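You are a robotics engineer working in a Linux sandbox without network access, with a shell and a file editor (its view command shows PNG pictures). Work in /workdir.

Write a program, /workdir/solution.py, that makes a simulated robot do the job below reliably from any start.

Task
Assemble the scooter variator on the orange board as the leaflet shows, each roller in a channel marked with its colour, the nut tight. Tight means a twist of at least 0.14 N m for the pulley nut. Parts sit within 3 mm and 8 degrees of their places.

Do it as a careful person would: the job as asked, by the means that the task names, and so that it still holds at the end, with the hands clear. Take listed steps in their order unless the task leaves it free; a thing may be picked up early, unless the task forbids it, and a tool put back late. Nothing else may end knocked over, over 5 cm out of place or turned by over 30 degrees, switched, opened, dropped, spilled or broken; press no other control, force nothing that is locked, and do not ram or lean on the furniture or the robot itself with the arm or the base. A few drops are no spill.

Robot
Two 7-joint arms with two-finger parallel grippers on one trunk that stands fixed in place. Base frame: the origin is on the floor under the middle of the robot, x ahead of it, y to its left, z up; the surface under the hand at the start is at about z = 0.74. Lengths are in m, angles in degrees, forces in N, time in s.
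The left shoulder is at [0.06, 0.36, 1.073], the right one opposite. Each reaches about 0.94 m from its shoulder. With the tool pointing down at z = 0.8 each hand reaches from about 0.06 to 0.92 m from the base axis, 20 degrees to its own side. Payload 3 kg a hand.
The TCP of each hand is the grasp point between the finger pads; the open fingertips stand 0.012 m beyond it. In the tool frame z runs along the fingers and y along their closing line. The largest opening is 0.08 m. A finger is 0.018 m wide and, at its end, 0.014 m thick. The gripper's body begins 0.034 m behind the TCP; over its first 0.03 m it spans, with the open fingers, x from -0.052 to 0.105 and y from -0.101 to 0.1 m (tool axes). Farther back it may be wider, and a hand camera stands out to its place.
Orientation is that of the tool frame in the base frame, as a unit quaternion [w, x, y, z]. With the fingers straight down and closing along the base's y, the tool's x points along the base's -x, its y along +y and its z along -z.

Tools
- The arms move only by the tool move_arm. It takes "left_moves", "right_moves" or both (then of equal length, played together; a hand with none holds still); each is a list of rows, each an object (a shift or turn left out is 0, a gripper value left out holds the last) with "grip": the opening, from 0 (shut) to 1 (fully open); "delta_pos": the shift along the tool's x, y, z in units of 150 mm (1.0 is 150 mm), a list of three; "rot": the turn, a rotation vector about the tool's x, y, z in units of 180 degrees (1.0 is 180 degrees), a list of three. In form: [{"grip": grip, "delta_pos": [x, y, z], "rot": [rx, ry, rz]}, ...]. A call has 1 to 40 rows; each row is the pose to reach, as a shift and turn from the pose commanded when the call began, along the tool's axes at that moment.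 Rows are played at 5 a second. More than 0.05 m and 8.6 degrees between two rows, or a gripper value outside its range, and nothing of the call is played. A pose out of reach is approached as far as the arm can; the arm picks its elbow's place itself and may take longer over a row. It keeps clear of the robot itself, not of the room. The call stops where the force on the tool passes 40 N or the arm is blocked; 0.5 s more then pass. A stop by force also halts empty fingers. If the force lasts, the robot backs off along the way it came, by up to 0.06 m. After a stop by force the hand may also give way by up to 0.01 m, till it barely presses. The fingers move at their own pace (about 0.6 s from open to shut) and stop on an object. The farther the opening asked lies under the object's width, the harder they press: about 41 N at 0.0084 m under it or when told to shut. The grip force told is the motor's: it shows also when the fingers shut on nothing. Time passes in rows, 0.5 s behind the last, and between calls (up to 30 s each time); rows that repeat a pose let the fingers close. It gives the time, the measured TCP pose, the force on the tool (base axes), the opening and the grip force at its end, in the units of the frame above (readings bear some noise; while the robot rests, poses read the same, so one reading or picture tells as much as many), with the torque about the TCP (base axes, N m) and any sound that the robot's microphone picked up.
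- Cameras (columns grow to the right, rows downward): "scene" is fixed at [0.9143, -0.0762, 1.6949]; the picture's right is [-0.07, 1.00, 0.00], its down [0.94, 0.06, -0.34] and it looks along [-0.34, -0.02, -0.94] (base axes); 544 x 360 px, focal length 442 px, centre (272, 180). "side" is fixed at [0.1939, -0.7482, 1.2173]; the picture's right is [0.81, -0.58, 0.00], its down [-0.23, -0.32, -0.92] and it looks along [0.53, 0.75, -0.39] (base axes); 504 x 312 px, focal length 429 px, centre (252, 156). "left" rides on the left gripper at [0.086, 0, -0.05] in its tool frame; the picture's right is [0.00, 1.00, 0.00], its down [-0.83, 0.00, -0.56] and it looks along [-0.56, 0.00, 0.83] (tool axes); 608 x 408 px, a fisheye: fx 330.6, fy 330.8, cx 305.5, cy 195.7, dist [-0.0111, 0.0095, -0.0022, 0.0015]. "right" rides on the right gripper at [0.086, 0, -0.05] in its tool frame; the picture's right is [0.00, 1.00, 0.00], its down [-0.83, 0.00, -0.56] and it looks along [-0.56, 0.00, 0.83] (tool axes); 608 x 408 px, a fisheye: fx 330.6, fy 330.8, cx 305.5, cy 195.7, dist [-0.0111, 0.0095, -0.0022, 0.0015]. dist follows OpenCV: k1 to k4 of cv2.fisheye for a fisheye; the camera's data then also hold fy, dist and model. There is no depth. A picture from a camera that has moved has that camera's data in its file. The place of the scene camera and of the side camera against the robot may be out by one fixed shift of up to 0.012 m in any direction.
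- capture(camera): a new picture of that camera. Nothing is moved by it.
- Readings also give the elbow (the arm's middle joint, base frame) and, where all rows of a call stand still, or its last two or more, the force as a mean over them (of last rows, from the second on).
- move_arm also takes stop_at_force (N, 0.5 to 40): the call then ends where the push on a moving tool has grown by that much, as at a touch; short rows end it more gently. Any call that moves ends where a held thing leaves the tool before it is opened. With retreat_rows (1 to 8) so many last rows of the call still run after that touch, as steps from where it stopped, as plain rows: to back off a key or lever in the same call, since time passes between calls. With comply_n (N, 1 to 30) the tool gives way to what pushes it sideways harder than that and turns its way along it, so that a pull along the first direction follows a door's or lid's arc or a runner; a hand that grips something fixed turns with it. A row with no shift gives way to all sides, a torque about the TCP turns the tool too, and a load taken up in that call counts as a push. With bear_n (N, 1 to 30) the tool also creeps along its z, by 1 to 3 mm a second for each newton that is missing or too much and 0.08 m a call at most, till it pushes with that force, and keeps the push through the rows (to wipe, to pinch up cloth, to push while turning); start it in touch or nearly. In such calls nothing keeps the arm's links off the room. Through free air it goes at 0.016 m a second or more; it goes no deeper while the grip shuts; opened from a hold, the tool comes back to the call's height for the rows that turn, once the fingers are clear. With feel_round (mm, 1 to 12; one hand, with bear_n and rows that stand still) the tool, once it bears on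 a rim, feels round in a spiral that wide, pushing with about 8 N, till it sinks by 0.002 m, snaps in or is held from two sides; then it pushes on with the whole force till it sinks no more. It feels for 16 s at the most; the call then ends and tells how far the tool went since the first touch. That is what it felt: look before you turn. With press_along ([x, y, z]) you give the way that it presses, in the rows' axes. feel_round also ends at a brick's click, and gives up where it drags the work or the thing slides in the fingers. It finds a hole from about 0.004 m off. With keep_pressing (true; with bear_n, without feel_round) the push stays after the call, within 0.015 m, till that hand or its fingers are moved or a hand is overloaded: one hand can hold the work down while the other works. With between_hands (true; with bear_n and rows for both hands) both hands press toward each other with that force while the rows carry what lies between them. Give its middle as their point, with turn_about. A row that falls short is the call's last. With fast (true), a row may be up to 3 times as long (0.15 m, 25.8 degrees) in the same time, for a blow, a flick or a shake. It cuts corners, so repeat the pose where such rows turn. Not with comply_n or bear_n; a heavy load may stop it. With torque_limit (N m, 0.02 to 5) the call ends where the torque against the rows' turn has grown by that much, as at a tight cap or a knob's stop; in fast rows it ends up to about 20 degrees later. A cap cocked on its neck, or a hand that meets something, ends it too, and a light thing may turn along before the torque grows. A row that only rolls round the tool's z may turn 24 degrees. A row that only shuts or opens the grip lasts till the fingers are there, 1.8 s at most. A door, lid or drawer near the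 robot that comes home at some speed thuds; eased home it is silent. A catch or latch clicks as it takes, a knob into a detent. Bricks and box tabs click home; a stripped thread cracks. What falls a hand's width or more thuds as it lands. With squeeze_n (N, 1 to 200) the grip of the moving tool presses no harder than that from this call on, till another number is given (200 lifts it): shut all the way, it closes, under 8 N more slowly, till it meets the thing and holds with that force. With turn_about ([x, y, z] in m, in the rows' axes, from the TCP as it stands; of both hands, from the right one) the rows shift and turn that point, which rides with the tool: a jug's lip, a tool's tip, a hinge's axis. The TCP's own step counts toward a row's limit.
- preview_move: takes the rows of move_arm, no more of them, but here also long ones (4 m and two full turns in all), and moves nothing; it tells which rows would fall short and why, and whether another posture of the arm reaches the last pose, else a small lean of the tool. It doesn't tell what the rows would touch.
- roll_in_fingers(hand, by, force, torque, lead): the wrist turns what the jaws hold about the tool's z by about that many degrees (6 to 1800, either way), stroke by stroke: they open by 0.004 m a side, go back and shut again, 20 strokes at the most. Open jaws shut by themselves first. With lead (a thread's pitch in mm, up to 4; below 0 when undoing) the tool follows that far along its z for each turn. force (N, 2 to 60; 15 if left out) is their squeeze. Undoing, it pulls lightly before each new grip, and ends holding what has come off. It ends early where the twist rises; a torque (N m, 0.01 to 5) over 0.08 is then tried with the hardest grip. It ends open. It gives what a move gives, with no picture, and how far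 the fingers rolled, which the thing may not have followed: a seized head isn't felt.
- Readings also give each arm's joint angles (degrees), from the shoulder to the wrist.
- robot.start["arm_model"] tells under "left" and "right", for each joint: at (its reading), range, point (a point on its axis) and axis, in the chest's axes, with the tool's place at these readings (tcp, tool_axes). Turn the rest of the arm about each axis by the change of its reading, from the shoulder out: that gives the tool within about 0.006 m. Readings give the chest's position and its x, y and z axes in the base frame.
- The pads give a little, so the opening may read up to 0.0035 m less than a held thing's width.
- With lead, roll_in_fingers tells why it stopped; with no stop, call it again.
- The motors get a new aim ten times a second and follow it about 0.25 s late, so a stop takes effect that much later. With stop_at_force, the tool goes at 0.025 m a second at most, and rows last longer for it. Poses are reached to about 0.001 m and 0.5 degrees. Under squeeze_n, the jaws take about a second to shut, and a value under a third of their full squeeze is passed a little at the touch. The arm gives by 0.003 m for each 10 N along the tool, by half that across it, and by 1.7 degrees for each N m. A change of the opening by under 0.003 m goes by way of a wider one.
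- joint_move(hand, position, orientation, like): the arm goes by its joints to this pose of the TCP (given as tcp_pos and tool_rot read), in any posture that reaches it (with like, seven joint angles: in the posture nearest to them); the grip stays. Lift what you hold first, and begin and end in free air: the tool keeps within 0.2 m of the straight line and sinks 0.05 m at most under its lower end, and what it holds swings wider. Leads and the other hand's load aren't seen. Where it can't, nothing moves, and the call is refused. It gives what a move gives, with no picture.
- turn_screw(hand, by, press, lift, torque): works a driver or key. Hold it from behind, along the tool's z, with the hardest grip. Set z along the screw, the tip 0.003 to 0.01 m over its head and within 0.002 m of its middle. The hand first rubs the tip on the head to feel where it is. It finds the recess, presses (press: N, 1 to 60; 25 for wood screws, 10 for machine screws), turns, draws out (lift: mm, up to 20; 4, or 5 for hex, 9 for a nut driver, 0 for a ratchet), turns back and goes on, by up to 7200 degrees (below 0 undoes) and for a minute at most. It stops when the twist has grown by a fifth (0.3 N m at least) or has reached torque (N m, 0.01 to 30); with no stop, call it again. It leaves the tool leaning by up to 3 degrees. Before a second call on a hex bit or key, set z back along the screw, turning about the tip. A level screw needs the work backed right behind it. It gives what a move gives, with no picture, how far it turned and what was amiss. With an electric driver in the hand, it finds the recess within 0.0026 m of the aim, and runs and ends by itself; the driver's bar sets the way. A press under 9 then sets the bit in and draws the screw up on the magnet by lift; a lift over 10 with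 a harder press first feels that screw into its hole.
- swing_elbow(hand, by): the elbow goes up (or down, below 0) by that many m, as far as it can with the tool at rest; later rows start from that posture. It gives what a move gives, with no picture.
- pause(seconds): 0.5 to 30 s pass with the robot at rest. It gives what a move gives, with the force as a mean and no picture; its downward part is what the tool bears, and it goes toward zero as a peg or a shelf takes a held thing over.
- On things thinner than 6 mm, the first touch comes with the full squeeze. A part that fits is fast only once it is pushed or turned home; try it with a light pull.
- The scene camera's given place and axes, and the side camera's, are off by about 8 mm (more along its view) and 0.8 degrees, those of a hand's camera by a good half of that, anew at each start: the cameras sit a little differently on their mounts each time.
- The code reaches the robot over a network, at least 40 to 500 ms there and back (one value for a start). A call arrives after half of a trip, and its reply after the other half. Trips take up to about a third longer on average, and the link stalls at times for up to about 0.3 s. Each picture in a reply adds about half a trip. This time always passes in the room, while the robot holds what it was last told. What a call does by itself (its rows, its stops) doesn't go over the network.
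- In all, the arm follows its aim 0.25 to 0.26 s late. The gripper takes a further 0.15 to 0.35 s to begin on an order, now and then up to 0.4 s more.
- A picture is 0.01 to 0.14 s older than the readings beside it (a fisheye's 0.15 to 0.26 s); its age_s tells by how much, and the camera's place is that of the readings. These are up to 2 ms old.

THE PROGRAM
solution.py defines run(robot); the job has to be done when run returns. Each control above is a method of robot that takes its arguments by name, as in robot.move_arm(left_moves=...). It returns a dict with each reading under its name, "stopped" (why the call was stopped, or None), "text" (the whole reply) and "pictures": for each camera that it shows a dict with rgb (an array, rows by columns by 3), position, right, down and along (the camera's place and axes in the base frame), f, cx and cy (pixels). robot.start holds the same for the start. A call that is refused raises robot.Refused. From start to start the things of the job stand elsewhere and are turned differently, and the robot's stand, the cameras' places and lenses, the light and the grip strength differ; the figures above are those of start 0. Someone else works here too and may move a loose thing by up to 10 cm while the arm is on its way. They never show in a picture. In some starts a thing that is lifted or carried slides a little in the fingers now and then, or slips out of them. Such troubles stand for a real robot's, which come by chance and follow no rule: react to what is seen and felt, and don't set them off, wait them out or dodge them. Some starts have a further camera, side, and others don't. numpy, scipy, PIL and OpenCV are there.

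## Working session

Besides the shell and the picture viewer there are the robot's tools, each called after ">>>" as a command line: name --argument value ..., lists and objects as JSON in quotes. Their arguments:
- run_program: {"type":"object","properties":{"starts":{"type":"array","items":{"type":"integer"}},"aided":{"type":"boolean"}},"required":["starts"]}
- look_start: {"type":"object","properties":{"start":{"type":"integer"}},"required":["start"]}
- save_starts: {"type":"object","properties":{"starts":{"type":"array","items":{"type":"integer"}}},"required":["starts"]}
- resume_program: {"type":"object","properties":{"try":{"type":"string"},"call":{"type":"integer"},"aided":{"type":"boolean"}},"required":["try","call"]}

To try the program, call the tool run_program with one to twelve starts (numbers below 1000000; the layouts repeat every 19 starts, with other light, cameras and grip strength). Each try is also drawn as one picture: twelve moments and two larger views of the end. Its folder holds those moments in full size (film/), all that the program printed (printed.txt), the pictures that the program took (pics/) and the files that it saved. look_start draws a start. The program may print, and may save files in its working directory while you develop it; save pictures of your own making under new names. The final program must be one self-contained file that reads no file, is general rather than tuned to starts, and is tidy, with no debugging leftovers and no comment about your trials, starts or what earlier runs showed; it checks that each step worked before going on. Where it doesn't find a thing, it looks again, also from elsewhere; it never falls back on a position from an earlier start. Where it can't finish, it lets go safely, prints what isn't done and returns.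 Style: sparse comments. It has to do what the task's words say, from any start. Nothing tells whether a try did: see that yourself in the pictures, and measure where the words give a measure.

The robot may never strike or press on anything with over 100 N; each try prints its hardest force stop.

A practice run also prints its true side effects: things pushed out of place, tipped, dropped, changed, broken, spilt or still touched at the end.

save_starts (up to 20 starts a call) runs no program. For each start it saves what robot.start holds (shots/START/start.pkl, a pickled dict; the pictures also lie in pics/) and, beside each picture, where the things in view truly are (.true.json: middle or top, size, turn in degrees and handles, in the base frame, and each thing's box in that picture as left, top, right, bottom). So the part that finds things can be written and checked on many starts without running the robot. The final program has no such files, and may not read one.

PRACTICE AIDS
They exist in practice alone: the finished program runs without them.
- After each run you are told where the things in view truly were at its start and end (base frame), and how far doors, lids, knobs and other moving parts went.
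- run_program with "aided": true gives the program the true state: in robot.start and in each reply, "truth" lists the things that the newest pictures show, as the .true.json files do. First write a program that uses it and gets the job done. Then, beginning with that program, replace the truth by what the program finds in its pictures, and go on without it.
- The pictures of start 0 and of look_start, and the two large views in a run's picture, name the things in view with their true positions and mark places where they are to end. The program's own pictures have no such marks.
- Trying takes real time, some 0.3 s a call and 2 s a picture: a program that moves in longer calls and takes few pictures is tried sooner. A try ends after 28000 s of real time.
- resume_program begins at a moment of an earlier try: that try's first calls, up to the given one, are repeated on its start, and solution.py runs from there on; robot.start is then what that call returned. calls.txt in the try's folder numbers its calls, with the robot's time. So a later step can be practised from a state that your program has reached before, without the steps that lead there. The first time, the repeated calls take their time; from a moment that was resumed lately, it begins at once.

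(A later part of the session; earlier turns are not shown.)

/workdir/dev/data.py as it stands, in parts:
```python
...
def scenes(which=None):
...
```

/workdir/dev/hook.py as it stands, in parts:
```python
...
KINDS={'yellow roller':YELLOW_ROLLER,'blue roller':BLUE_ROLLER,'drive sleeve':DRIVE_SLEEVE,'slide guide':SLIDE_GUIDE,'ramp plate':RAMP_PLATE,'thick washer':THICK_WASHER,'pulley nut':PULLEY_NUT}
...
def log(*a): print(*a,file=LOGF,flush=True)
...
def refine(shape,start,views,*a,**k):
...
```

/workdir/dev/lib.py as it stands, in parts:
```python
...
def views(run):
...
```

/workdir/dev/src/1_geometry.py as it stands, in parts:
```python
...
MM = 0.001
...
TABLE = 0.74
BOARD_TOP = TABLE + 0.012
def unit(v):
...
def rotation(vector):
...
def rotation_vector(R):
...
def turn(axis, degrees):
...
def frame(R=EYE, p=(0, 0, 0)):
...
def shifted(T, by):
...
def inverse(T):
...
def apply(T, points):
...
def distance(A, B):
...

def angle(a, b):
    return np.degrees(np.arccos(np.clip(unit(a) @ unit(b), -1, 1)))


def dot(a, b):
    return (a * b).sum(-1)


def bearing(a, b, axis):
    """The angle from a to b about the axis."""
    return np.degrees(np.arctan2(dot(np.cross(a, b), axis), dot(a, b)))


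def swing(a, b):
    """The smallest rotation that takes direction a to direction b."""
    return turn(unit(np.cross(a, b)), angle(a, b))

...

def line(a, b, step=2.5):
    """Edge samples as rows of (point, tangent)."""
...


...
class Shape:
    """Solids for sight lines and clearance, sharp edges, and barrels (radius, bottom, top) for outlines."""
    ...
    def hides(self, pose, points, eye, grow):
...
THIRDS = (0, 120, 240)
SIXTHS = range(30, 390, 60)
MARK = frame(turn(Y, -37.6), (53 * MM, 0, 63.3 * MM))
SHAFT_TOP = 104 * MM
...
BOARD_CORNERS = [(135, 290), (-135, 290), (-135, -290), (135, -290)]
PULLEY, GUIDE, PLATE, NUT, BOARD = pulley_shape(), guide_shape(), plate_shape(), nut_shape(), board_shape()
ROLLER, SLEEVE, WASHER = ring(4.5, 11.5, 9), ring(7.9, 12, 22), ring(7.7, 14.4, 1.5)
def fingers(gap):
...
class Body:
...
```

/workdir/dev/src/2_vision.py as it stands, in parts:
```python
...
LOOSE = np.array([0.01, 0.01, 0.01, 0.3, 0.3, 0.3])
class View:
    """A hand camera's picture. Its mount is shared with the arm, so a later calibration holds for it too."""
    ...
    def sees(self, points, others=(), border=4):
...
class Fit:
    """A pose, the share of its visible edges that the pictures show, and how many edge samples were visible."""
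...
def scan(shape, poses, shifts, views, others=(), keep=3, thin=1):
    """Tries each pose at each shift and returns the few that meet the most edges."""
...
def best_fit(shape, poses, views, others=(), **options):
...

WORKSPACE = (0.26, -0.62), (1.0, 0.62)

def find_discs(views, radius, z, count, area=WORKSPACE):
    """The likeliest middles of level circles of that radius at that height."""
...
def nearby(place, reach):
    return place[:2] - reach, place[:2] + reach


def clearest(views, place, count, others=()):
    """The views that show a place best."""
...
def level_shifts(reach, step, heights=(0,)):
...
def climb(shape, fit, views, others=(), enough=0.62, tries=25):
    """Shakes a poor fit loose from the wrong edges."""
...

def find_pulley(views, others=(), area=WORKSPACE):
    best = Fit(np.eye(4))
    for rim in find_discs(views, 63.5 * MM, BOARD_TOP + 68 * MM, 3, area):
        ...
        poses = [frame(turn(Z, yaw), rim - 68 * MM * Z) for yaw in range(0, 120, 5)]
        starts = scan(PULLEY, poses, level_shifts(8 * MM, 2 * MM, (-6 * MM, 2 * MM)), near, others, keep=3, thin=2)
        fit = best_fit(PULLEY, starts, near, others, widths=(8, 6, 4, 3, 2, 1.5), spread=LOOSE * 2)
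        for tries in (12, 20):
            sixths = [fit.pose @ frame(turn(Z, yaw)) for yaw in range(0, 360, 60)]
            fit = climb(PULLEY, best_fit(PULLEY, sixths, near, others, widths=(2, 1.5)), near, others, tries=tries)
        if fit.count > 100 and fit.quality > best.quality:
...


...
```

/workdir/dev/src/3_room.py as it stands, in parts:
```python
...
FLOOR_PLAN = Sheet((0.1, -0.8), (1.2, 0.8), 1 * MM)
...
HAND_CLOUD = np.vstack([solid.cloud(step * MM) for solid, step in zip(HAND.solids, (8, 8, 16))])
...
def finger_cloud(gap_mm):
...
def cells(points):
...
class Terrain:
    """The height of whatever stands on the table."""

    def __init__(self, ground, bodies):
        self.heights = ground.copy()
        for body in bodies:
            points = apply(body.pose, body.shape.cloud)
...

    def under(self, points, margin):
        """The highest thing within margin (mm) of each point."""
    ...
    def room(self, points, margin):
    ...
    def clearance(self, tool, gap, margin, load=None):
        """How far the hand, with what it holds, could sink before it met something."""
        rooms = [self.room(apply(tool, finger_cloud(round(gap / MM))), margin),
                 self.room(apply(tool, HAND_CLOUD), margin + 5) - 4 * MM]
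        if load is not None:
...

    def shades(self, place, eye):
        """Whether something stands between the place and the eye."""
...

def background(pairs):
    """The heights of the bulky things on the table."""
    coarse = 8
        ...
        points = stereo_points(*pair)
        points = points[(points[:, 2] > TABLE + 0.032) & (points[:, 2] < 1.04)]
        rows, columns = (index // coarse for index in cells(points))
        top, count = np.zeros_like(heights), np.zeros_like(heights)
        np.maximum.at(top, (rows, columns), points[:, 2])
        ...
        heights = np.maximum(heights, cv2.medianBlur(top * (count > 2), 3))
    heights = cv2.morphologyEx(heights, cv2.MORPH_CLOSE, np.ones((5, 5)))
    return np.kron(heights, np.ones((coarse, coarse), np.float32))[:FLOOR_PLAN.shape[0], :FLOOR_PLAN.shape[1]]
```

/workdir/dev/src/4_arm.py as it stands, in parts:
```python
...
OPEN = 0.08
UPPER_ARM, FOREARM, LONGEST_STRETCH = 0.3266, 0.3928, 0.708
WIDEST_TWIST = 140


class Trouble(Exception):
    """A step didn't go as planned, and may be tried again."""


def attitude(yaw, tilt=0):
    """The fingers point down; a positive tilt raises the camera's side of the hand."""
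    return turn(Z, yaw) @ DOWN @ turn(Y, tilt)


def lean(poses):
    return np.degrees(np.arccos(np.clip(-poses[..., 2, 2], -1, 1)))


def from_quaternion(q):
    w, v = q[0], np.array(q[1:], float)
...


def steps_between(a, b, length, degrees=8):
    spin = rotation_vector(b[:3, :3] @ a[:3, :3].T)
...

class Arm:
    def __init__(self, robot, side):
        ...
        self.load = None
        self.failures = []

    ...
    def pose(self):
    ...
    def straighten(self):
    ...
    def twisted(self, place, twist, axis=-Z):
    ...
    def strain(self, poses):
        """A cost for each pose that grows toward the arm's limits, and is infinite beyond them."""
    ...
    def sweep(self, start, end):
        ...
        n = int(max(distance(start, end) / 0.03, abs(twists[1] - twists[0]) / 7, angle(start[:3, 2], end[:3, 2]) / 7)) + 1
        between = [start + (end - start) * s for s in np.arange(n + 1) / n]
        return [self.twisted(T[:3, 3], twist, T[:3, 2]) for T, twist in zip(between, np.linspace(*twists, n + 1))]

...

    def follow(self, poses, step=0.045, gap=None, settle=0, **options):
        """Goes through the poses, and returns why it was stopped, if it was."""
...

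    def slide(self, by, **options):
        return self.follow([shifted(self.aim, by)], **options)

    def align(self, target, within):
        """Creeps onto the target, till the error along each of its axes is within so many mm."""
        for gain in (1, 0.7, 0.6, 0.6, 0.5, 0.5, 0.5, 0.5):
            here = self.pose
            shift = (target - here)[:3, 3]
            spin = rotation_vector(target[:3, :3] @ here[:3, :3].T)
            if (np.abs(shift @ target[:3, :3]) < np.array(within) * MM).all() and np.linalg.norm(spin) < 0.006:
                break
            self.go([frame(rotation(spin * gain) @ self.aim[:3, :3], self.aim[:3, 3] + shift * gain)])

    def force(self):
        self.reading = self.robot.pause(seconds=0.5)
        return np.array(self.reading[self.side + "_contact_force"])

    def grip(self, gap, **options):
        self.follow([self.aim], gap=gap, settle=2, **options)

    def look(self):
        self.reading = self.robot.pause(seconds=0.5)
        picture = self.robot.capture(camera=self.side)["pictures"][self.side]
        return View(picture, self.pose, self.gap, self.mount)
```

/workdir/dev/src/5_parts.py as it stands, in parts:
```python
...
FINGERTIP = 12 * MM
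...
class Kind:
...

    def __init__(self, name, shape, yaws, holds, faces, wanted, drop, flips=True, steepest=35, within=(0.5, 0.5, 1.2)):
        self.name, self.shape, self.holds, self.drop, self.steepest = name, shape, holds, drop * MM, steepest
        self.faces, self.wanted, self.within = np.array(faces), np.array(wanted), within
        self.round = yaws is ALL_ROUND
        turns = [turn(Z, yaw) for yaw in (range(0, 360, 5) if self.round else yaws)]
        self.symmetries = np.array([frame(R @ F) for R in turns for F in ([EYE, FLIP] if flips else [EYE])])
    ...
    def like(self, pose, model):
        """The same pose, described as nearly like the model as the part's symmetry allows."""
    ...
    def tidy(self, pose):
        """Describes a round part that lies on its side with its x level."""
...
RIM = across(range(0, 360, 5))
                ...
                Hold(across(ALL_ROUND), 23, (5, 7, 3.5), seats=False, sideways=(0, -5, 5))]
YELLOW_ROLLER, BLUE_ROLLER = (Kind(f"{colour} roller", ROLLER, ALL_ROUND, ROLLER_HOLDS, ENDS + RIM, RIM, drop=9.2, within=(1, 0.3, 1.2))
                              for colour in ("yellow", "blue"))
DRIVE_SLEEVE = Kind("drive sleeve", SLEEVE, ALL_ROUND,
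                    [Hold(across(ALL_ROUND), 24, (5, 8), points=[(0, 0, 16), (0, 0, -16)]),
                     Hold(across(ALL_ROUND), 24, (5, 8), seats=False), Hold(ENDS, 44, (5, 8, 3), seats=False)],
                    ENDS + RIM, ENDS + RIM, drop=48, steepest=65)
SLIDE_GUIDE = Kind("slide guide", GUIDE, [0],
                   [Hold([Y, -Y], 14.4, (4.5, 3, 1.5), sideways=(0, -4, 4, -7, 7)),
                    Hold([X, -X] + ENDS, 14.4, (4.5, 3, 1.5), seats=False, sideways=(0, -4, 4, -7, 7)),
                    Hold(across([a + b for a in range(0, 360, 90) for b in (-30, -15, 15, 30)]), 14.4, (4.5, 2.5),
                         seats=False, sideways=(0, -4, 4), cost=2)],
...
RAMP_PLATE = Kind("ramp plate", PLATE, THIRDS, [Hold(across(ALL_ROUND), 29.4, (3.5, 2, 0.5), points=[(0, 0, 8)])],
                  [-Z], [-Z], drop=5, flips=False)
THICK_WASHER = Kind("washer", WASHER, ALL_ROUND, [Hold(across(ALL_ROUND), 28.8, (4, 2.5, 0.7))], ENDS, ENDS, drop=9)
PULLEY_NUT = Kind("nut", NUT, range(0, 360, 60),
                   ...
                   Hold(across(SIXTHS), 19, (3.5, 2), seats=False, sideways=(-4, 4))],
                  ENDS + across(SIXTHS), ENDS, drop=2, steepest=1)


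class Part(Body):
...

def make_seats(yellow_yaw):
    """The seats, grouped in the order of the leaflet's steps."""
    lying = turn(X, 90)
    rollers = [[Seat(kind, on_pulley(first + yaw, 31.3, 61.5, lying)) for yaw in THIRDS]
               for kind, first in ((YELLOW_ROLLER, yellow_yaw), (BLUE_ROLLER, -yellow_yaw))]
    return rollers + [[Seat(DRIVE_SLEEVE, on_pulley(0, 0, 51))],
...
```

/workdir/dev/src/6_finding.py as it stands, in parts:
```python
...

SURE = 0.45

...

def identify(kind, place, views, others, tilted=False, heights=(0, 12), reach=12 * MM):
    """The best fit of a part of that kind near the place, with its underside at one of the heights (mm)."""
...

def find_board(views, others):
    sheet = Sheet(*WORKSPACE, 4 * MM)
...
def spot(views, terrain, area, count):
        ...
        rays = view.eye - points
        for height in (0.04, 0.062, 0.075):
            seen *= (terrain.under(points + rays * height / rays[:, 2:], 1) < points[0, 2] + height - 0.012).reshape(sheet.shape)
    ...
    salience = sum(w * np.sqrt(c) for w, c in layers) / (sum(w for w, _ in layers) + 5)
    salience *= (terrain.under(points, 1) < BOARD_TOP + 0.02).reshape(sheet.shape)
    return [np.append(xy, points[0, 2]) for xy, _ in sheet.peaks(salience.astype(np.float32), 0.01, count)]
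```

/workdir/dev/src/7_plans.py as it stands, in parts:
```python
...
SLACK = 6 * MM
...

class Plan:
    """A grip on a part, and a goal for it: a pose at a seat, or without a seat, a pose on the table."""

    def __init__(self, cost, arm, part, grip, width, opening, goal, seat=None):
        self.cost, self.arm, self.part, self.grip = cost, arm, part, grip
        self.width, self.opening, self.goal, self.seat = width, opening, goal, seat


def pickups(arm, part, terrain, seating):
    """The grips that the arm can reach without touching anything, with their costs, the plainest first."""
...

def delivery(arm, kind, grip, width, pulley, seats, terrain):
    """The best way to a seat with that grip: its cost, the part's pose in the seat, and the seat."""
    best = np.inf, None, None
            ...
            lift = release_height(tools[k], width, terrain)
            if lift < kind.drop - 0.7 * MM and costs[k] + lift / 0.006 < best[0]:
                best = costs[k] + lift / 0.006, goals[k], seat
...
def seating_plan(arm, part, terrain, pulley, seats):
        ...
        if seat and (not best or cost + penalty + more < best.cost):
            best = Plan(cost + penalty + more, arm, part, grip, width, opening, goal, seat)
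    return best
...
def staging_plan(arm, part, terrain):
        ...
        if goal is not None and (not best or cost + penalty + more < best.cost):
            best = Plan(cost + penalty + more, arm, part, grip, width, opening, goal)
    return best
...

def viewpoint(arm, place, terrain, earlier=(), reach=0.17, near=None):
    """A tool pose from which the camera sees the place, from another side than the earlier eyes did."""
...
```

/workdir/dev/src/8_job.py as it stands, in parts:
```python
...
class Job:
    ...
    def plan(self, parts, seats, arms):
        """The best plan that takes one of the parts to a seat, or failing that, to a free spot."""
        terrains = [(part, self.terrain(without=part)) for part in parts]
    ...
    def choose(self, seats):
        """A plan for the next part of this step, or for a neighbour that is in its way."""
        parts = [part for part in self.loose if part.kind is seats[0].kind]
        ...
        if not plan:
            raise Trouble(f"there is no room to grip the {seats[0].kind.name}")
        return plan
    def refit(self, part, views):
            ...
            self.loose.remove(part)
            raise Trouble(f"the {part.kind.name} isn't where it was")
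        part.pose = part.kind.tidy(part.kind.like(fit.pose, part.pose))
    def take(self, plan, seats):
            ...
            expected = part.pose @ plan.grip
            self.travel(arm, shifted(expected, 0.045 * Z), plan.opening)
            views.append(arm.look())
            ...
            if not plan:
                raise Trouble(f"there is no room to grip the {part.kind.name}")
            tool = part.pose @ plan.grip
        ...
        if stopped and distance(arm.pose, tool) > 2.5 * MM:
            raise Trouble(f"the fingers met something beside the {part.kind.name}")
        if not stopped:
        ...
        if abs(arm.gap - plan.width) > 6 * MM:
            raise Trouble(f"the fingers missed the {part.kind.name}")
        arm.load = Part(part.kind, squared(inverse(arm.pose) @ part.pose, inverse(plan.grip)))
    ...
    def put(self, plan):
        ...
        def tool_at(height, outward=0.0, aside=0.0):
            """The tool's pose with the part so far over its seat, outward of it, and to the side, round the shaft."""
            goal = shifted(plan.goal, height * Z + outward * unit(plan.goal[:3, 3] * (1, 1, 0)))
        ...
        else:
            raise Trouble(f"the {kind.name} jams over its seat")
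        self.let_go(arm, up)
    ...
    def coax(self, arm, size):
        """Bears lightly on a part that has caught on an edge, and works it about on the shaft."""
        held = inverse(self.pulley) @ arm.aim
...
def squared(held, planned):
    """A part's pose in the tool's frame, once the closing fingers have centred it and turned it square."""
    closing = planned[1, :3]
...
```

View /workdir/pics/a.png

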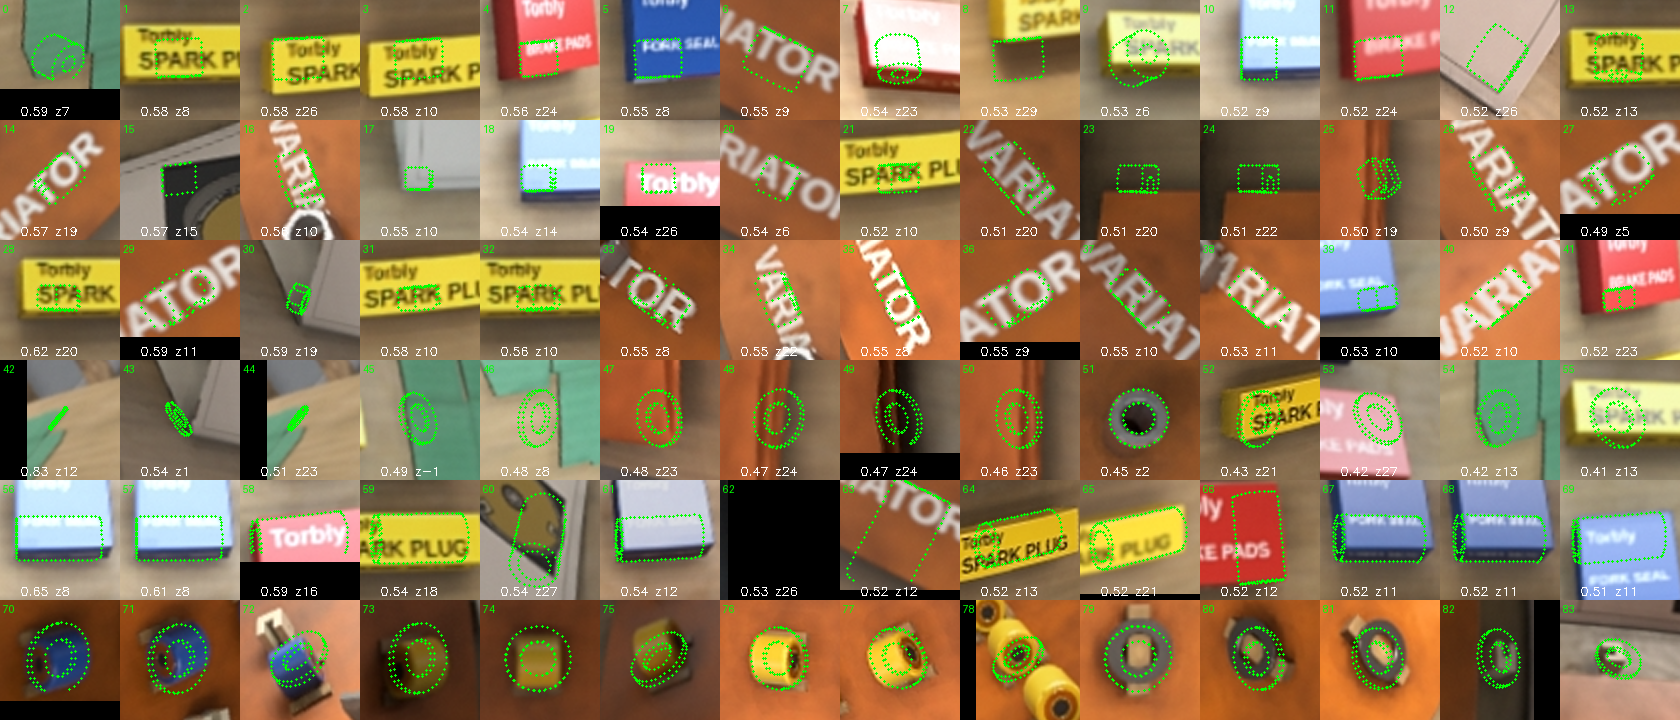

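```bash
cd /workdir/dev; cat > t13.py <<'E'
from data import *
import re,collections
res=collections.defaultdict(list)
SP=np.array([1*MM]*3+[.03]*3)
for st in (1,2,4,6,8):
    V=views(f'016_start{st}'); L=open(f'../runs/016_start{st}/log.txt').read()
    t=[t for t in things(st) if t['name']=='variator pulley'][0]; P=frame(turn(Z,t['yaw']+270),np.array(t['centre'])-.052*Z)
    ns=[int(n) for n in re.findall(r'  put v(\d+)',L)]
    if 'nut at' in L: ns.append(len(V)-1)
    for n in ns:
        v=V[n]
        if st==6 and v.hand=='left': continue
        seats=[s for step in make_seats(-30) for s in step]
        for s in seats: s.filled=any(KINDS.get(t['name']) is s.kind and np.linalg.norm((P@s.pose)[:2,3]-t['centre'][:2])<.004 and t['centre'][2]>.79 for t in v.truth)
        B=[Part(s.kind,P@s.pose) for s in seats if s.filled]
        P=refine(PULLEY,P,[v],B,spread=np.array([2*MM]*3+[.01]*3)).pose
        first=next((s.kind for s in seats if not s.filled),None)
        plate=any(s.filled and s.kind is RAMP_PLATE for s in seats)
        for s in seats:
            if not s.filled and s.kind is not first and st!=6: continue
            if plate and s.kind in (YELLOW_ROLLER,BLUE_ROLLER,DRIVE_SLEEVE,SLIDE_GUIDE): continue
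            if st==6 and not s.filled and s.kind.shape not in (ROLLER,GUIDE): continue
            O=[Body(PULLEY,P)]+[Part(o.kind,P@o.pose) for o in seats if o.filled and o is not s]
            starts=[P@s.pose@frame(turn(Z,a)) for a in (range(0,60,10) if s.kind is PULLEY_NUT else [0])]
            f=best_fit(s.kind.shape,starts,[v],O,widths=(3,2,1.5),spread=SP)
            if f.count>=15: res[s.kind.name,s.filled].append((f.quality,distance(f.pose,starts[0])*1000,f.count))
for k in sorted(res):
    a=np.array(res[k]); print(k,len(a),'q',np.percentile(a[:,0],[0,5,50,95,100]),'d',np.percentile(a[:,1],[50,95,100]),'n',np.percentile(a[:,2],[0,50]))
E
python3 t13.py; grep -h "  put v" ../runs/016*/log.txt | sed 's/.*q=//; s/ .*//' | sort | head -12 | tr '\n' ' '
```

```text
('blue roller', False) 37 q [0.05 0.08 0.18 0.59 0.83] d [0.53 0.91 0.97] n [17. 44.]
('blue roller', True) 49 q [0.5  0.52 0.68 0.83 0.89] d [0.57 0.94 1.05] n [17. 37.]
('drive sleeve', False) 3 q [0.15 0.16 0.24 0.31 0.31] d [0.42 0.45 0.45] n [46. 47.]
('drive sleeve', True) 9 q [0.66 0.68 0.73 0.79 0.81] d [0.23 0.3  0.31] n [34. 48.]
('nut', False) 1 q [0.24 0.24 0.24 0.24 0.24] d [0.51 0.51 0.51] n [50. 50.]
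('nut', True) 3 q [0.61 0.62 0.66 0.68 0.68] d [0.28 0.35 0.36] n [57. 57.]
('ramp plate', False) 1 q [0.19 0.19 0.19 0.19 0.19] d [0.26 0.26 0.26] n [153. 153.]
('ramp plate', True) 9 q [0.71 0.72 0.77 0.85 0.86] d [0.68 0.84 0.88] n [138. 153.]
('slide guide', False) 32 q [0.17 0.19 0.26 0.37 0.45] d [0.31 0.83 0.96] n [30. 50.]
('slide guide', True) 10 q [0.56 0.63 0.82 0.87 0.87] d [0.48 0.59 0.62] n [33. 54.]
('washer', False) 1 q [0.54 0.54 0.54 0.54 0.54] d [0.89 0.89 0.89] n [62. 62.]
('washer', True) 6 q [0.71 0.71 0.76 0.81 0.82] d [0.37 0.42 0.42] n [46. 53.]
('yellow roller', False) 15 q [0.11 0.12 0.14 0.19 0.19] d [0.6  0.96 0.98] n [43. 43.]
('yellow roller', True) 95 q [0.34 0.51 0.73 0.87 0.95] d [0.64 1.11 1.25] n [16. 41.]
0.62 0.63 0.70 0.70 0.71 0.72 0.72 0.72 0.72 0.72 0.73 0.73 
```

```bash
cd /workdir; cp -r dev/src dev/src_v1; python3 - <<'E'
def sub(p,pairs):
    s=open(p).read()
    for a,b in pairs:
        assert a in s,(p,a)
        s=s.replace(a,b,1)
    open(p,'w').write(s)
def cut(p,a,b,new):
    s=open(p).read(); i=s.index(a); j=s.index(b,i) if b else len(s); open(p,'w').write(s[:i]+new+s[j:])

sub('dev/src/1_geometry.py',[('import re\n','from collections import Counter\n'),
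('''def angle(a, b):
    return np.degrees(np.arccos(np.clip(unit(a) @ unit(b), -1, 1)))


def dot(a, b):
    return (a * b).sum(-1)
''','''def dot(a, b):
    return (a * b).sum(-1)


def angle(a, b):
    return np.degrees(np.arccos(np.clip(dot(unit(a), unit(b)), -1, 1)))


def twist_between(A, B):
    """The angle of the rotation from one pose to the other."""
    return np.degrees(np.arccos(np.clip(((A[:3, :3] * B[:3, :3]).sum() - 1) / 2, -1, 1)))
'''),
('''def line(a, b, step=2.5):''','''class Rider:
    """A shape that rides on another one and hides some of it."""

    def __init__(self, shape, pose):
        self.shape, self.pose = shape, pose

    def blocks(self, points, eye, grow):
        return self.shape.hides(self.pose, points, eye, grow)

    def cloud(self, step):
        return apply(self.pose, np.vstack([solid.cloud(step) for solid in self.shape.solids]))


def line(a, b, step=2.5):''')])

sub('dev/src/2_vision.py',[
('def find_pulley(views, others=(), area=WORKSPACE):\n    best','def find_pulley(views, area=WORKSPACE, shape=PULLEY, others=()):\n    best'),
('starts = scan(PULLEY,','starts = scan(shape,'),('fit = best_fit(PULLEY, starts','fit = best_fit(shape, starts'),
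('climb(PULLEY, best_fit(PULLEY, sixths','climb(shape, best_fit(shape, sixths'),
('WORKSPACE = (0.26, -0.62), (1.0, 0.62)','WORKSPACE = np.array([(0.28, -0.6), (0.98, 0.6)])'),
('    return place[:2] - reach, place[:2] + reach','    return np.array([place[:2] - reach, place[:2] + reach])')])

cut('dev/src/4_arm.py','class Trouble','def attitude','''class Trouble(Exception):
    """A step didn't go as planned and may be tried again; place is where things need another look."""

    def __init__(self, message, place=None):
        super().__init__(message)
        self.place = place


''')
cut('dev/src/4_arm.py','def lean(','def from_q','''def lean(poses):
    return angle(poses[..., :3, 2], -Z)


''')
cut('dev/src/4_arm.py','def steps_between','class Arm','''def steps_between(a, b, length):
    """Poses from a to b, one for each row; the rows are short where they sink toward the things on the table."""
    sinking = min(a[2, 3], TABLE + 0.17) - b[2, 3]
    if sinking > 0 and a[2, 3] > TABLE + 0.19:
        middle = between(a, b, 1 - sinking / (a - b)[2, 3])
        return steps_between(a, shifted(middle, 1e-6 * Z), length) + steps_between(middle, b, length)
    n = max(1, int(np.ceil(max(distance(a, b) / length, twist_between(a, b) / 8, sinking / 0.008) - 1e-3)))
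    return [between(a, b, s) for s in np.arange(1, n + 1) / n]


''')
sub('dev/src/4_arm.py',[('def steps_between','''def between(a, b, share):
    spin = rotation_vector(b[:3, :3] @ a[:3, :3].T)
    return frame(rotation(spin * share) @ a[:3, :3], a[:3, 3] + (b - a)[:3, 3] * share)


def steps_between'''),
('''        between = [start + (end - start) * s for s in np.arange(n + 1) / n]
        return [self.twisted(T[:3, 3], twist, T[:3, 2]) for T, twist in zip(between, np.linspace(*twists, n + 1))]''',
'''        blends = [start + (end - start) * s for s in np.arange(n + 1) / n]
        return [self.twisted(T[:3, 3], twist, T[:3, 2]) for T, twist in zip(blends, np.linspace(*twists, n + 1))]''')])
cut('dev/src/4_arm.py','    def follow(','    def slide(','''    def call(self, control, **arguments):
        try:
            self.reading = getattr(self.robot, control)(**arguments)
        except self.robot.Refused as refusal:
            raise Trouble(f"the {self.side} arm refused a move: {refusal}")
        if self.load and self.gap < 4 * MM:
            name, self.load, self.aim = self.load.kind.name, None, self.pose
            raise Trouble(f"the {name} slipped out of the fingers", self.aim[:3, 3])
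        return self.reading["stopped"]

    def follow(self, poses, step=0.045, gap=None, settle=0, **options):
        """Goes through the poses, and returns why it was stopped, if it was."""
        path = [p for a, b in zip([self.aim] + poses, poses) for p in steps_between(a, b, step)]
        path += path[-1:] * settle
        while path:
            count = next((k for k, p in enumerate(path[:40]) if twist_between(p, self.aim) > 160), 40)
            batch, path = path[:count], path[count:]
            rows = self.rows(batch)
            if gap is not None:
                rows = [dict(row, grip=float(np.clip(gap / OPEN, 0, 1))) for row in rows]
            stopped = self.call("move_arm", **{self.side + "_moves": rows}, **options)
            here, there = self.pose, batch[-1]
            self.aim = frame((there if twist_between(here, there) < 0.8 else here)[:3, :3],
                             (here if stopped or distance(here, there) > 2.5 * MM else there)[:3, 3])
            if stopped or not options and (distance(here, there) > 0.01 or twist_between(here, there) > 3):
                return stopped or "out of reach"
        return None

    def go(self, poses, **options):
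        stopped = self.follow(poses, **options)
        if stopped:
            self.failures.append(poses[-1])
            raise Trouble(f"the {self.side} arm was stopped: {stopped}", None if stopped == "out of reach" else self.aim[:3, 3])

''')
cut('dev/src/4_arm.py','    def align(',None,'''    def align(self, target, within):
        """Creeps onto the target, till the error along each of its axes is within so many mm."""
        for gain in (1, 0.7, 0.6, 0.6, 0.5, 0.5, 0.5, 0.5):
            here = self.pose
            shift = (target - here)[:3, 3]
            spin = rotation_vector(target[:3, :3] @ here[:3, :3].T)
            if (np.abs(shift @ target[:3, :3]) < np.array(within) * MM).all() and np.linalg.norm(spin) < 0.006:
                return
            self.go([frame(rotation(spin * gain) @ self.aim[:3, :3], self.aim[:3, 3] + shift * gain)])
        if distance(self.pose, target) > 2.5 * MM or twist_between(self.pose, target) > 1.5:
            self.failures.append(target)
            raise Trouble(f"the {self.side} arm doesn't get to its place")

    def grip(self, gap):
        self.follow([self.aim], gap=gap, settle=2)

    def roll(self, degrees, lead):
        """Turns the nut between the fingers; returns how far they rolled and whether it got tight."""
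        stopped = self.call("roll_in_fingers", hand=self.side, by=degrees, lead=float(lead), force=20, torque=TIGHT)
        self.aim = self.pose
        return self.reading.get("fingers rolled", 0), "torque asked" in str(stopped)

    def look(self):
        self.call("pause", seconds=0.5)
        picture = self.robot.capture(camera=self.side)["pictures"][self.side]
        return View(picture, self.pose, self.gap, self.mount)
''')
sub('dev/src/4_arm.py',[('WIDEST_TWIST = 140\n','WIDEST_TWIST = 140\nTIGHT = 0.21\n')])

sub('dev/src/5_parts.py',[
('flips=True, steepest=35, within=(0.5, 0.5, 1.2)):','flips=True, steepest=35, within=(0.5, 0.5, 1.2),\n                 tint="plain"):'),
('np.array(wanted), within\n','np.array(wanted), within\n        self.tint = tint\n'),
('''ENDS + RIM, RIM, drop=9.2, within=(1, 0.3, 1.2))
''','''ENDS + RIM, RIM,
                                   drop=9.6, within=(1, 0.3, 1.2), tint=colour)
'''),
('drop=5, flips=False)','drop=5, flips=False, tint=None)'),
('drop=2, steepest=1)\n','drop=4, steepest=2.5)\nKINDS = RAMP_PLATE, YELLOW_ROLLER, BLUE_ROLLER, SLIDE_GUIDE, DRIVE_SLEEVE, THICK_WASHER, PULLEY_NUT\n'),
('def make_seats(yellow_yaw):\n    """The seats, grouped in the order of the leaflet\'s steps."""',
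 'def make_seats(channels):\n    """The seats, grouped in the order of the leaflet\'s steps. The yellow channels are listed first."""'),
('''on_pulley(first + yaw, 31.3, 61.5, lying)) for yaw in THIRDS]
               for kind, first in ((YELLOW_ROLLER, yellow_yaw), (BLUE_ROLLER, -yellow_yaw))]''',
 '''on_pulley(yaw, 31.3, 61.5, lying)) for yaw in yaws]
               for kind, yaws in ((YELLOW_ROLLER, channels[:3]), (BLUE_ROLLER, channels[3:]))]''')])

cut('dev/src/6_finding.py','def identify','def find_board','''def identify(kind, place, views, others, tilted=False, heights=None):
    """The best fit of a part of that kind near the place, with its underside at one of the heights."""
    if heights is None:
        heights = TABLE + MM * np.array((0, 5, 10) if tilted else (0, 12, 21) if len(kind.faces) < 3 else (0, 12))
    poses = [shifted(pose, (*place[:2], heights[0])) for pose in orientations(kind, tilted)]
    shifts = level_shifts(0.024 if kind is DRIVE_SLEEVE else 0.015, 1.5 * MM, heights - heights[0])
    starts = scan(kind.shape, poses, shifts, views, others)
    return best_fit(kind.shape, starts, views, others, widths=(8, 6) * (kind is RAMP_PLATE) + (4, 2.5, 1.5, 1.5))


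def has_colour(kind, pose, views, others):
    points = apply(pose, kind.shape.sparse_cloud * 0.85)
    colours = np.vstack([view.colours(points)[view.sees(points, others)] for view in views] + [np.ones(3)])
    red, green, blue = (colours / (colours.sum(1, keepdims=True) + 1)).T
    shares = {"blue": np.mean(blue > red + 0.08), "yellow": np.mean((green > blue + 0.17) & (green > 0.355)),
              "plain": np.mean((np.abs(blue - red) < 0.3) & (blue < red + 0.08)) / 2}
    return kind.tint is None or shares[kind.tint] >= max(0.2, *shares.values())


def recognise(place, views, others, kinds=KINDS, **options):
    """The part that fits best near the place, and how well it fits."""
    best, found, fits = Fit(np.eye(4)), None, {}
    for kind in kinds:
        if kind.shape not in fits:
            fits[kind.shape] = identify(kind, place, views, others, **options)
        fit = fits[kind.shape]
        if fit.evidence > best.evidence and fit.count > 50 and has_colour(kind, fit.pose, views, others):
            best, found = fit, Part(kind, kind.tidy(fit.pose))
    return found, best.quality


def sort_channels(pulley, views):
    """The bearings of the channels, from the yellowest mark to the bluest."""
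    marks = np.array([(pulley @ frame(turn(Z, yaw)) @ MARK)[:3, 3] for yaw in SIXTHS])
    blueness = []
    for view in views:
        colours = view.colours(marks)
        hidden = ~view.sees(marks + 0.5 * MM * Z, [Body(PULLEY, pulley)])
        blueness.append(np.ma.array((colours[:, 2] - colours[:, 0]) / (colours.sum(1) + 30), mask=hidden))
    return np.array(SIXTHS)[np.argsort(np.ma.median(np.ma.array(blueness), 0).filled(0))]


''')
sub('dev/src/6_finding.py',[('SURE = 0.45','LIKELY, CERTAIN = 0.45, 0.58'),
('''    salience *= (terrain.under(points, 1) < BOARD_TOP + 0.02).reshape(sheet.shape)
''','''    salience *= np.interp(terrain.under(points, 1) - TABLE, (0.025, 0.03, 0.065, 0.07), (1, 0.6, 0.6, 0)).reshape(sheet.shape)
'''),
('for height in (0.04, 0.062, 0.075):','for height in (0.05, 0.065, 0.085, 0.11):')])

sub('dev/src/3_room.py',[('''def background(pairs):
    """The heights of the bulky things on the table."""''','''def background(pairs, pulley):
    """The heights of the bulky things on the table, the pulley left out."""'''),
('''(points[:, 2] < 1.04)]
''','''(points[:, 2] < 1.04)]
        points = points[(np.linalg.norm(points[:, :2] - pulley[:2, 3], axis=1) > 0.085) | (points[:, 2] > pulley[2, 3] + 0.12)]
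'''),
('''    heights = cv2.morphologyEx(''','''    _, labels, blobs, _ = cv2.connectedComponentsWithStats((heights > TABLE).astype(np.uint8))
    heights[blobs[labels, cv2.CC_STAT_AREA] < 50] = TABLE
    heights = cv2.morphologyEx(''')])

cut('dev/src/7_plans.py','class Plan','def pickups','''class Plan:
    """A grip on a part: the tool's pose in the part's frame, the width held, and the opening on the way there."""

    def __init__(self, cost, arm, part, grip, width, opening):
        self.cost, self.arm, self.part, self.grip = cost, arm, part, grip
        self.width, self.opening = width, opening


''')
sub('dev/src/7_plans.py',[
('def delivery(arm, kind, grip, width, pulley, seats, terrain):','def delivery(arm, kind, grip, width, pulley, seats, terrain, spare=0.0):'),
('lift < kind.drop - 0.7 * MM','lift < kind.drop - spare'),
('pulley, seats, terrain)\n        more, goal, seat = known','pulley, seats, terrain, spare=1.1 * MM)\n        more, _, seat = known'),
('opening, goal, seat)','opening)'),('opening, goal)','opening)')])
cut('dev/src/7_plans.py','def viewpoint',None,'''def viewpoint(arm, place, terrain, earlier=(), reach=0.17, near=None, twists=range(-135, 136, 15), tilts=(-25, -12, 0, 15, 30)):
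    """A tool pose from which the camera sees the place, from another side than the earlier eyes did."""
    sight = arm.mount[:3, :3] @ turn(X, -18 if arm.load and arm.load.kind is RAMP_PLATE else 0) @ Z
    inward = unit((arm.shoulder - place) * (1, 1, 0))
    tools = np.array([shifted(T, inward * back - T[:3, :3] @ (arm.mount[:3, 3] + sight * reach * farther))
                      for twist, tilt in product(twists, tilts) for T in [arm.twisted(place, twist) @ frame(turn(Y, tilt))]
                      for farther, back in product((1, 1.3, 1.7), (0, 0.04, 0.08))])
    cameras = tools @ arm.mount
    eyes = cameras[:, :3, 3]
    seen = np.einsum("nij,ni->nj", cameras[:, :3, :3], place - eyes)
    costs = arm.strain(tools) + np.linalg.norm(seen, axis=1) / reach * 3 + angle(place - eyes, tools[:, :3, :3] @ sight) / 15
    costs += np.abs(arm.twist(tools) - arm.twist(arm.aim if near is None else near)) / 90
    costs[np.abs(np.degrees(np.arctan2(seen[:, 1], seen[:, 2])) - 7) > 19] = np.inf
    for eye in earlier:
        costs += np.maximum(40 - angle(eyes - place, eye - place), 0) / 6
    for k in np.argsort(costs)[:np.isfinite(costs).sum()]:
        if terrain.clearance(tools[k], OPEN, 12, arm.load) > 0.012 and not terrain.shades(place + 8 * MM * Z, eyes[k]):
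            return tools[k]
    raise Trouble("there is no clear view of the place")
''')
sub('dev/src/3_room.py',[('''    """The height of whatever stands on the table."""

    def __init__(self, ground, bodies):
        self.heights = ground.copy()
''','''    """The height of whatever stands on the table. With a floor, the hand also keeps over things not yet seen."""

    def __init__(self, ground, bodies, floor=0.0):
        self.heights, self.floor = ground.copy(), floor
'''),
('''        rooms = [self.room(apply(tool, finger_cloud(round(gap / MM))), margin),
                 self.room(apply(tool, HAND_CLOUD), margin + 5) - 4 * MM]''',
'''        tips, body = apply(tool, finger_cloud(round(gap / MM))), apply(tool, HAND_CLOUD)
        rooms = [self.room(tips, margin), self.room(body, margin + 5) - 4 * MM, tips[:, 2].min() - self.floor]''')])
E
cat > dev/src/8_bench.py <<'E'


# ---------------------------------------------------------------- the bench

# The camera's x, y and z and the hand's tilt, for the left arm; the second and third pair serve for stereo.
SURVEY = ((0.42, 0.10, 1.05, 20), (0.42, 0.36, 1.05, 20), (0.66, 0.42, 1.10, 10), (0.66, 0.34, 1.10, 10),
          (0.58, 0.14, 1.09, -10), (0.58, 0.06, 1.09, -10), (0.62, 0.10, 1.05, 20))
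CALIBRATION = ((-120, 20), (-45, -22), (45, 25), (120, -10), (60, -20), (-15, 28), (-90, -12), (-60, 20),
               (15, -22), (100, 20), (0, 0), (-120, 0))
TALLEST_PART = TABLE + 0.058


class Bench:
    """What stands where, and the ways to find out."""

    def __init__(self, robot):
        self.arms = [Arm(robot, side) for side in ("left", "right")]
        self.ground = np.full(FLOOR_PLAN.shape, TABLE, np.float32)
        self.pulley = self.board = None
        self.loose, self.steps = [], []

    @property
    def seats(self):
        return [seat for step in self.steps for seat in step]

    def missing(self):
        known = self.loose + [arm.load for arm in self.arms if arm.load]
        return Counter(seat.kind for seat in self.seats if not seat.filled) - Counter(part.kind for part in known)

    def bodies(self, without=None):
        fixed = [Body(shape, pose) for shape, pose in ((PULLEY, self.pulley), (BOARD, self.board)) if pose is not None]
        seated = [Part(seat.kind, self.pulley @ seat.pose) for seat in self.seats if seat.filled]
        return fixed + seated + [part for part in self.loose if part is not without]

    def terrain(self, without=None, floor=0.0):
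        ground = self.ground
        if self.board is not None:
            rows, columns = cells(apply(self.board, np.c_[BOARD_CORNERS, np.zeros(4)] * MM))
            outline = np.c_[columns, rows].astype(np.int32)
            ground = np.maximum(ground, cv2.fillConvexPoly(np.zeros_like(ground), outline, BOARD_TOP))
        return Terrain(ground, self.bodies(without), floor)

    def add(self, part):
        """Notes a loose part, and takes its blurred image out of the background."""
        if all(np.linalg.norm(part.place - body.place) > 0.012 for body in self.bodies() if body.shape is not BOARD):
            self.loose.append(part)
            points = apply(part.pose, part.shape.sparse_cloud)
            low, high = cells(points.min(0) - 0.02), cells(points.max(0) + 0.02)
            patch = self.ground[low[0]:high[0], low[1]:high[1]]
            patch[patch < points[:, 2].max() + 0.008] = TABLE

    # ---- moving about

    def park(self, arm):
        arm.follow(route(arm, arm.rest, arm.gap, self.terrain(floor=TALLEST_PART)))
        if arm.cramped:
            arm.straighten()

    def travel(self, arm, target, gap=None):
        for other in self.arms:
            if other is not arm and distance(other.pose, other.rest) > 0.03:
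                self.park(other)
        if arm.cramped and not arm.load and distance(arm.pose, target) > 0.1:
            self.park(arm)
        floor = TALLEST_PART if not arm.load and np.linalg.norm((target - arm.aim)[:2, 3]) > 0.08 else 0.0
        arm.go(route(arm, target, max(arm.gap, gap or 0), self.terrain(floor=floor)), gap=gap)

    def arm_for(self, place):
        """The arm that holds something, or else the nearer one, with a preference for the one at work."""
        return min(self.arms, key=lambda arm: np.linalg.norm(place - arm.shoulder) - 9 * bool(arm.load)
                   - 0.1 * (distance(arm.pose, arm.rest) > 0.03))

    def glance(self, arm, place, earlier=(), **options):
        target = viewpoint(arm, place, self.terrain(floor=TALLEST_PART), earlier, **options)
        self.travel(arm, target, None if arm.load else 0)
        return arm.look()

    def glances(self, place, count, known=(), **options):
        """Views of the place from different sides, as far as they can be had."""
        views, arm = list(known), self.arm_for(place)
        for _ in range(count - len(views)):
            try:
                views.append(self.glance(arm, place, [view.eye for view in views], **options))
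            except Trouble as trouble:
                if trouble.place is not None:
                    raise
        return views

    # ---- the pulley

    def set_pulley(self, pose):
        """Of the three poses that differ only in the stand, takes the one nearest to the last."""
        if self.pulley is not None:
            pose = min((pose @ frame(turn(Z, yaw)) for yaw in THIRDS), key=lambda p: twist_between(p, self.pulley))
        self.pulley = pose

    def occluders(self, view):
        held = [Body(arm.load.shape, view.tool @ arm.load.pose) for arm in self.arms if arm.load]
        return [body for body in self.bodies() if body.shape is not PULLEY] + held

    def refit_pulley(self, view):
        """Corrects the pulley's pose by this view, and tells whether it showed the pulley where it was."""
        fit = refine(PULLEY, self.pulley, [view], self.occluders(view), widths=(5, 4, 2.5, 1.5, 1.5),
                     spread=np.array([2 * MM] * 3 + [0.01, 0.01, 0.02]))
        if fit.quality < 0.5 or fit.count < 80:
            return False
        self.pulley = fit.pose
        return True

    def find_pulley_again(self):
        riders = [Rider(seat.kind.shape, seat.pose) for seat in self.seats if seat.filled]
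        shape = Shape(PULLEY.solids + riders, [PULLEY.edges], PULLEY.barrels)
        views = []
        for reach in (0.22, 0.3, 0.22, 0.3):
            middle = apply(self.pulley, 0.065 * Z)
            views.append(self.glance(self.arm_for(middle), middle, [view.eye for view in views], reach=reach))
            if self.refit_pulley(views[-1]):
                return
            fit = find_pulley(views[-1:], nearby(middle, 0.2), shape)
            if fit.quality > LIKELY:
                self.set_pulley(fit.pose)
        raise Trouble("the pulley can't be made out")

    def calibrate(self, arm):
        """Finds how the arm's camera is mounted, from views of the pulley; returns those views."""
        views, poses = [], []
        for twist, tilt in CALIBRATION:
            middle = apply(self.pulley, 0.065 * Z)
            try:
                view = self.glance(arm, middle, reach=0.21, twists=[twist, twist * 0.8], tilts=[tilt, tilt * 0.6])
            except Trouble:
                continue
            fit = find_pulley([view], nearby(middle, 0.16))
            if fit.quality < 0.5:
                continue
            self.set_pulley(fit.pose)
            views, poses = views[-3:] + [view], poses[-3:] + [self.pulley]
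            if len(views) == 4:
                mount, pulley, error = calibrate(arm.mount, views, poses)
                if error < 1.3:
                    arm.mount[:], arm.calibrated, self.pulley = mount, True, pulley
                    return views
        raise Trouble(f"the {arm.side} camera's views of the pulley don't agree")

    # ---- the loose parts

    def survey(self, shift=0.0):
        """Looks over the whole table afresh."""
        views, pairs = [], []
        for arm in self.arms:
            for x, y, z, tilt in SURVEY:
                R = attitude(0, tilt)
                self.travel(arm, frame(R, (x - abs(shift), y * arm.sign + shift, z) - R @ arm.mount[:3, 3]), 0)
                views.append(arm.look())
            pairs += [views[-5:-3][::-arm.sign], views[-3:-1][::-arm.sign]]
        if not self.steps:
            fit = find_pulley(views[:len(SURVEY)] if self.arms[0].calibrated == 2 else views)
            if fit.quality < 0.25:
                raise Trouble("the pulley wasn't found")
            self.pulley = fit.pose
            self.ground = background(pairs, self.pulley)
            close = [view for arm in self.arms if not arm.calibrated for view in self.calibrate(arm)]
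            if refine(PULLEY, self.pulley, views, widths=(1.5,)).quality < 0.35:
                raise Trouble("the pulley was moved during the survey")
            self.steps = make_seats(sort_channels(self.pulley, views + close))
            views += close
        else:
            self.find_pulley_again()
        self.ground = background(pairs, self.pulley)
        self.board = find_board(views, [Body(PULLEY, self.pulley)]).pose
        self.search(views, WORKSPACE, 90)

    def close_views(self, place, views):
        """Two close views of the place from different sides; new ones are taken if need be, and kept in views."""
        near = [view for view in clearest(views, place, 8, self.bodies()) if np.linalg.norm(view.eye - place) < 0.225]
        known = near[:1] + [view for view in near[1:] if angle(view.eye - place, near[0].eye - place) > 25][:1]
        close = self.glances(place, 2, known)
        views += close[len(known):]
        return close if len(close) == 2 else clearest(views, place, 2, self.bodies())

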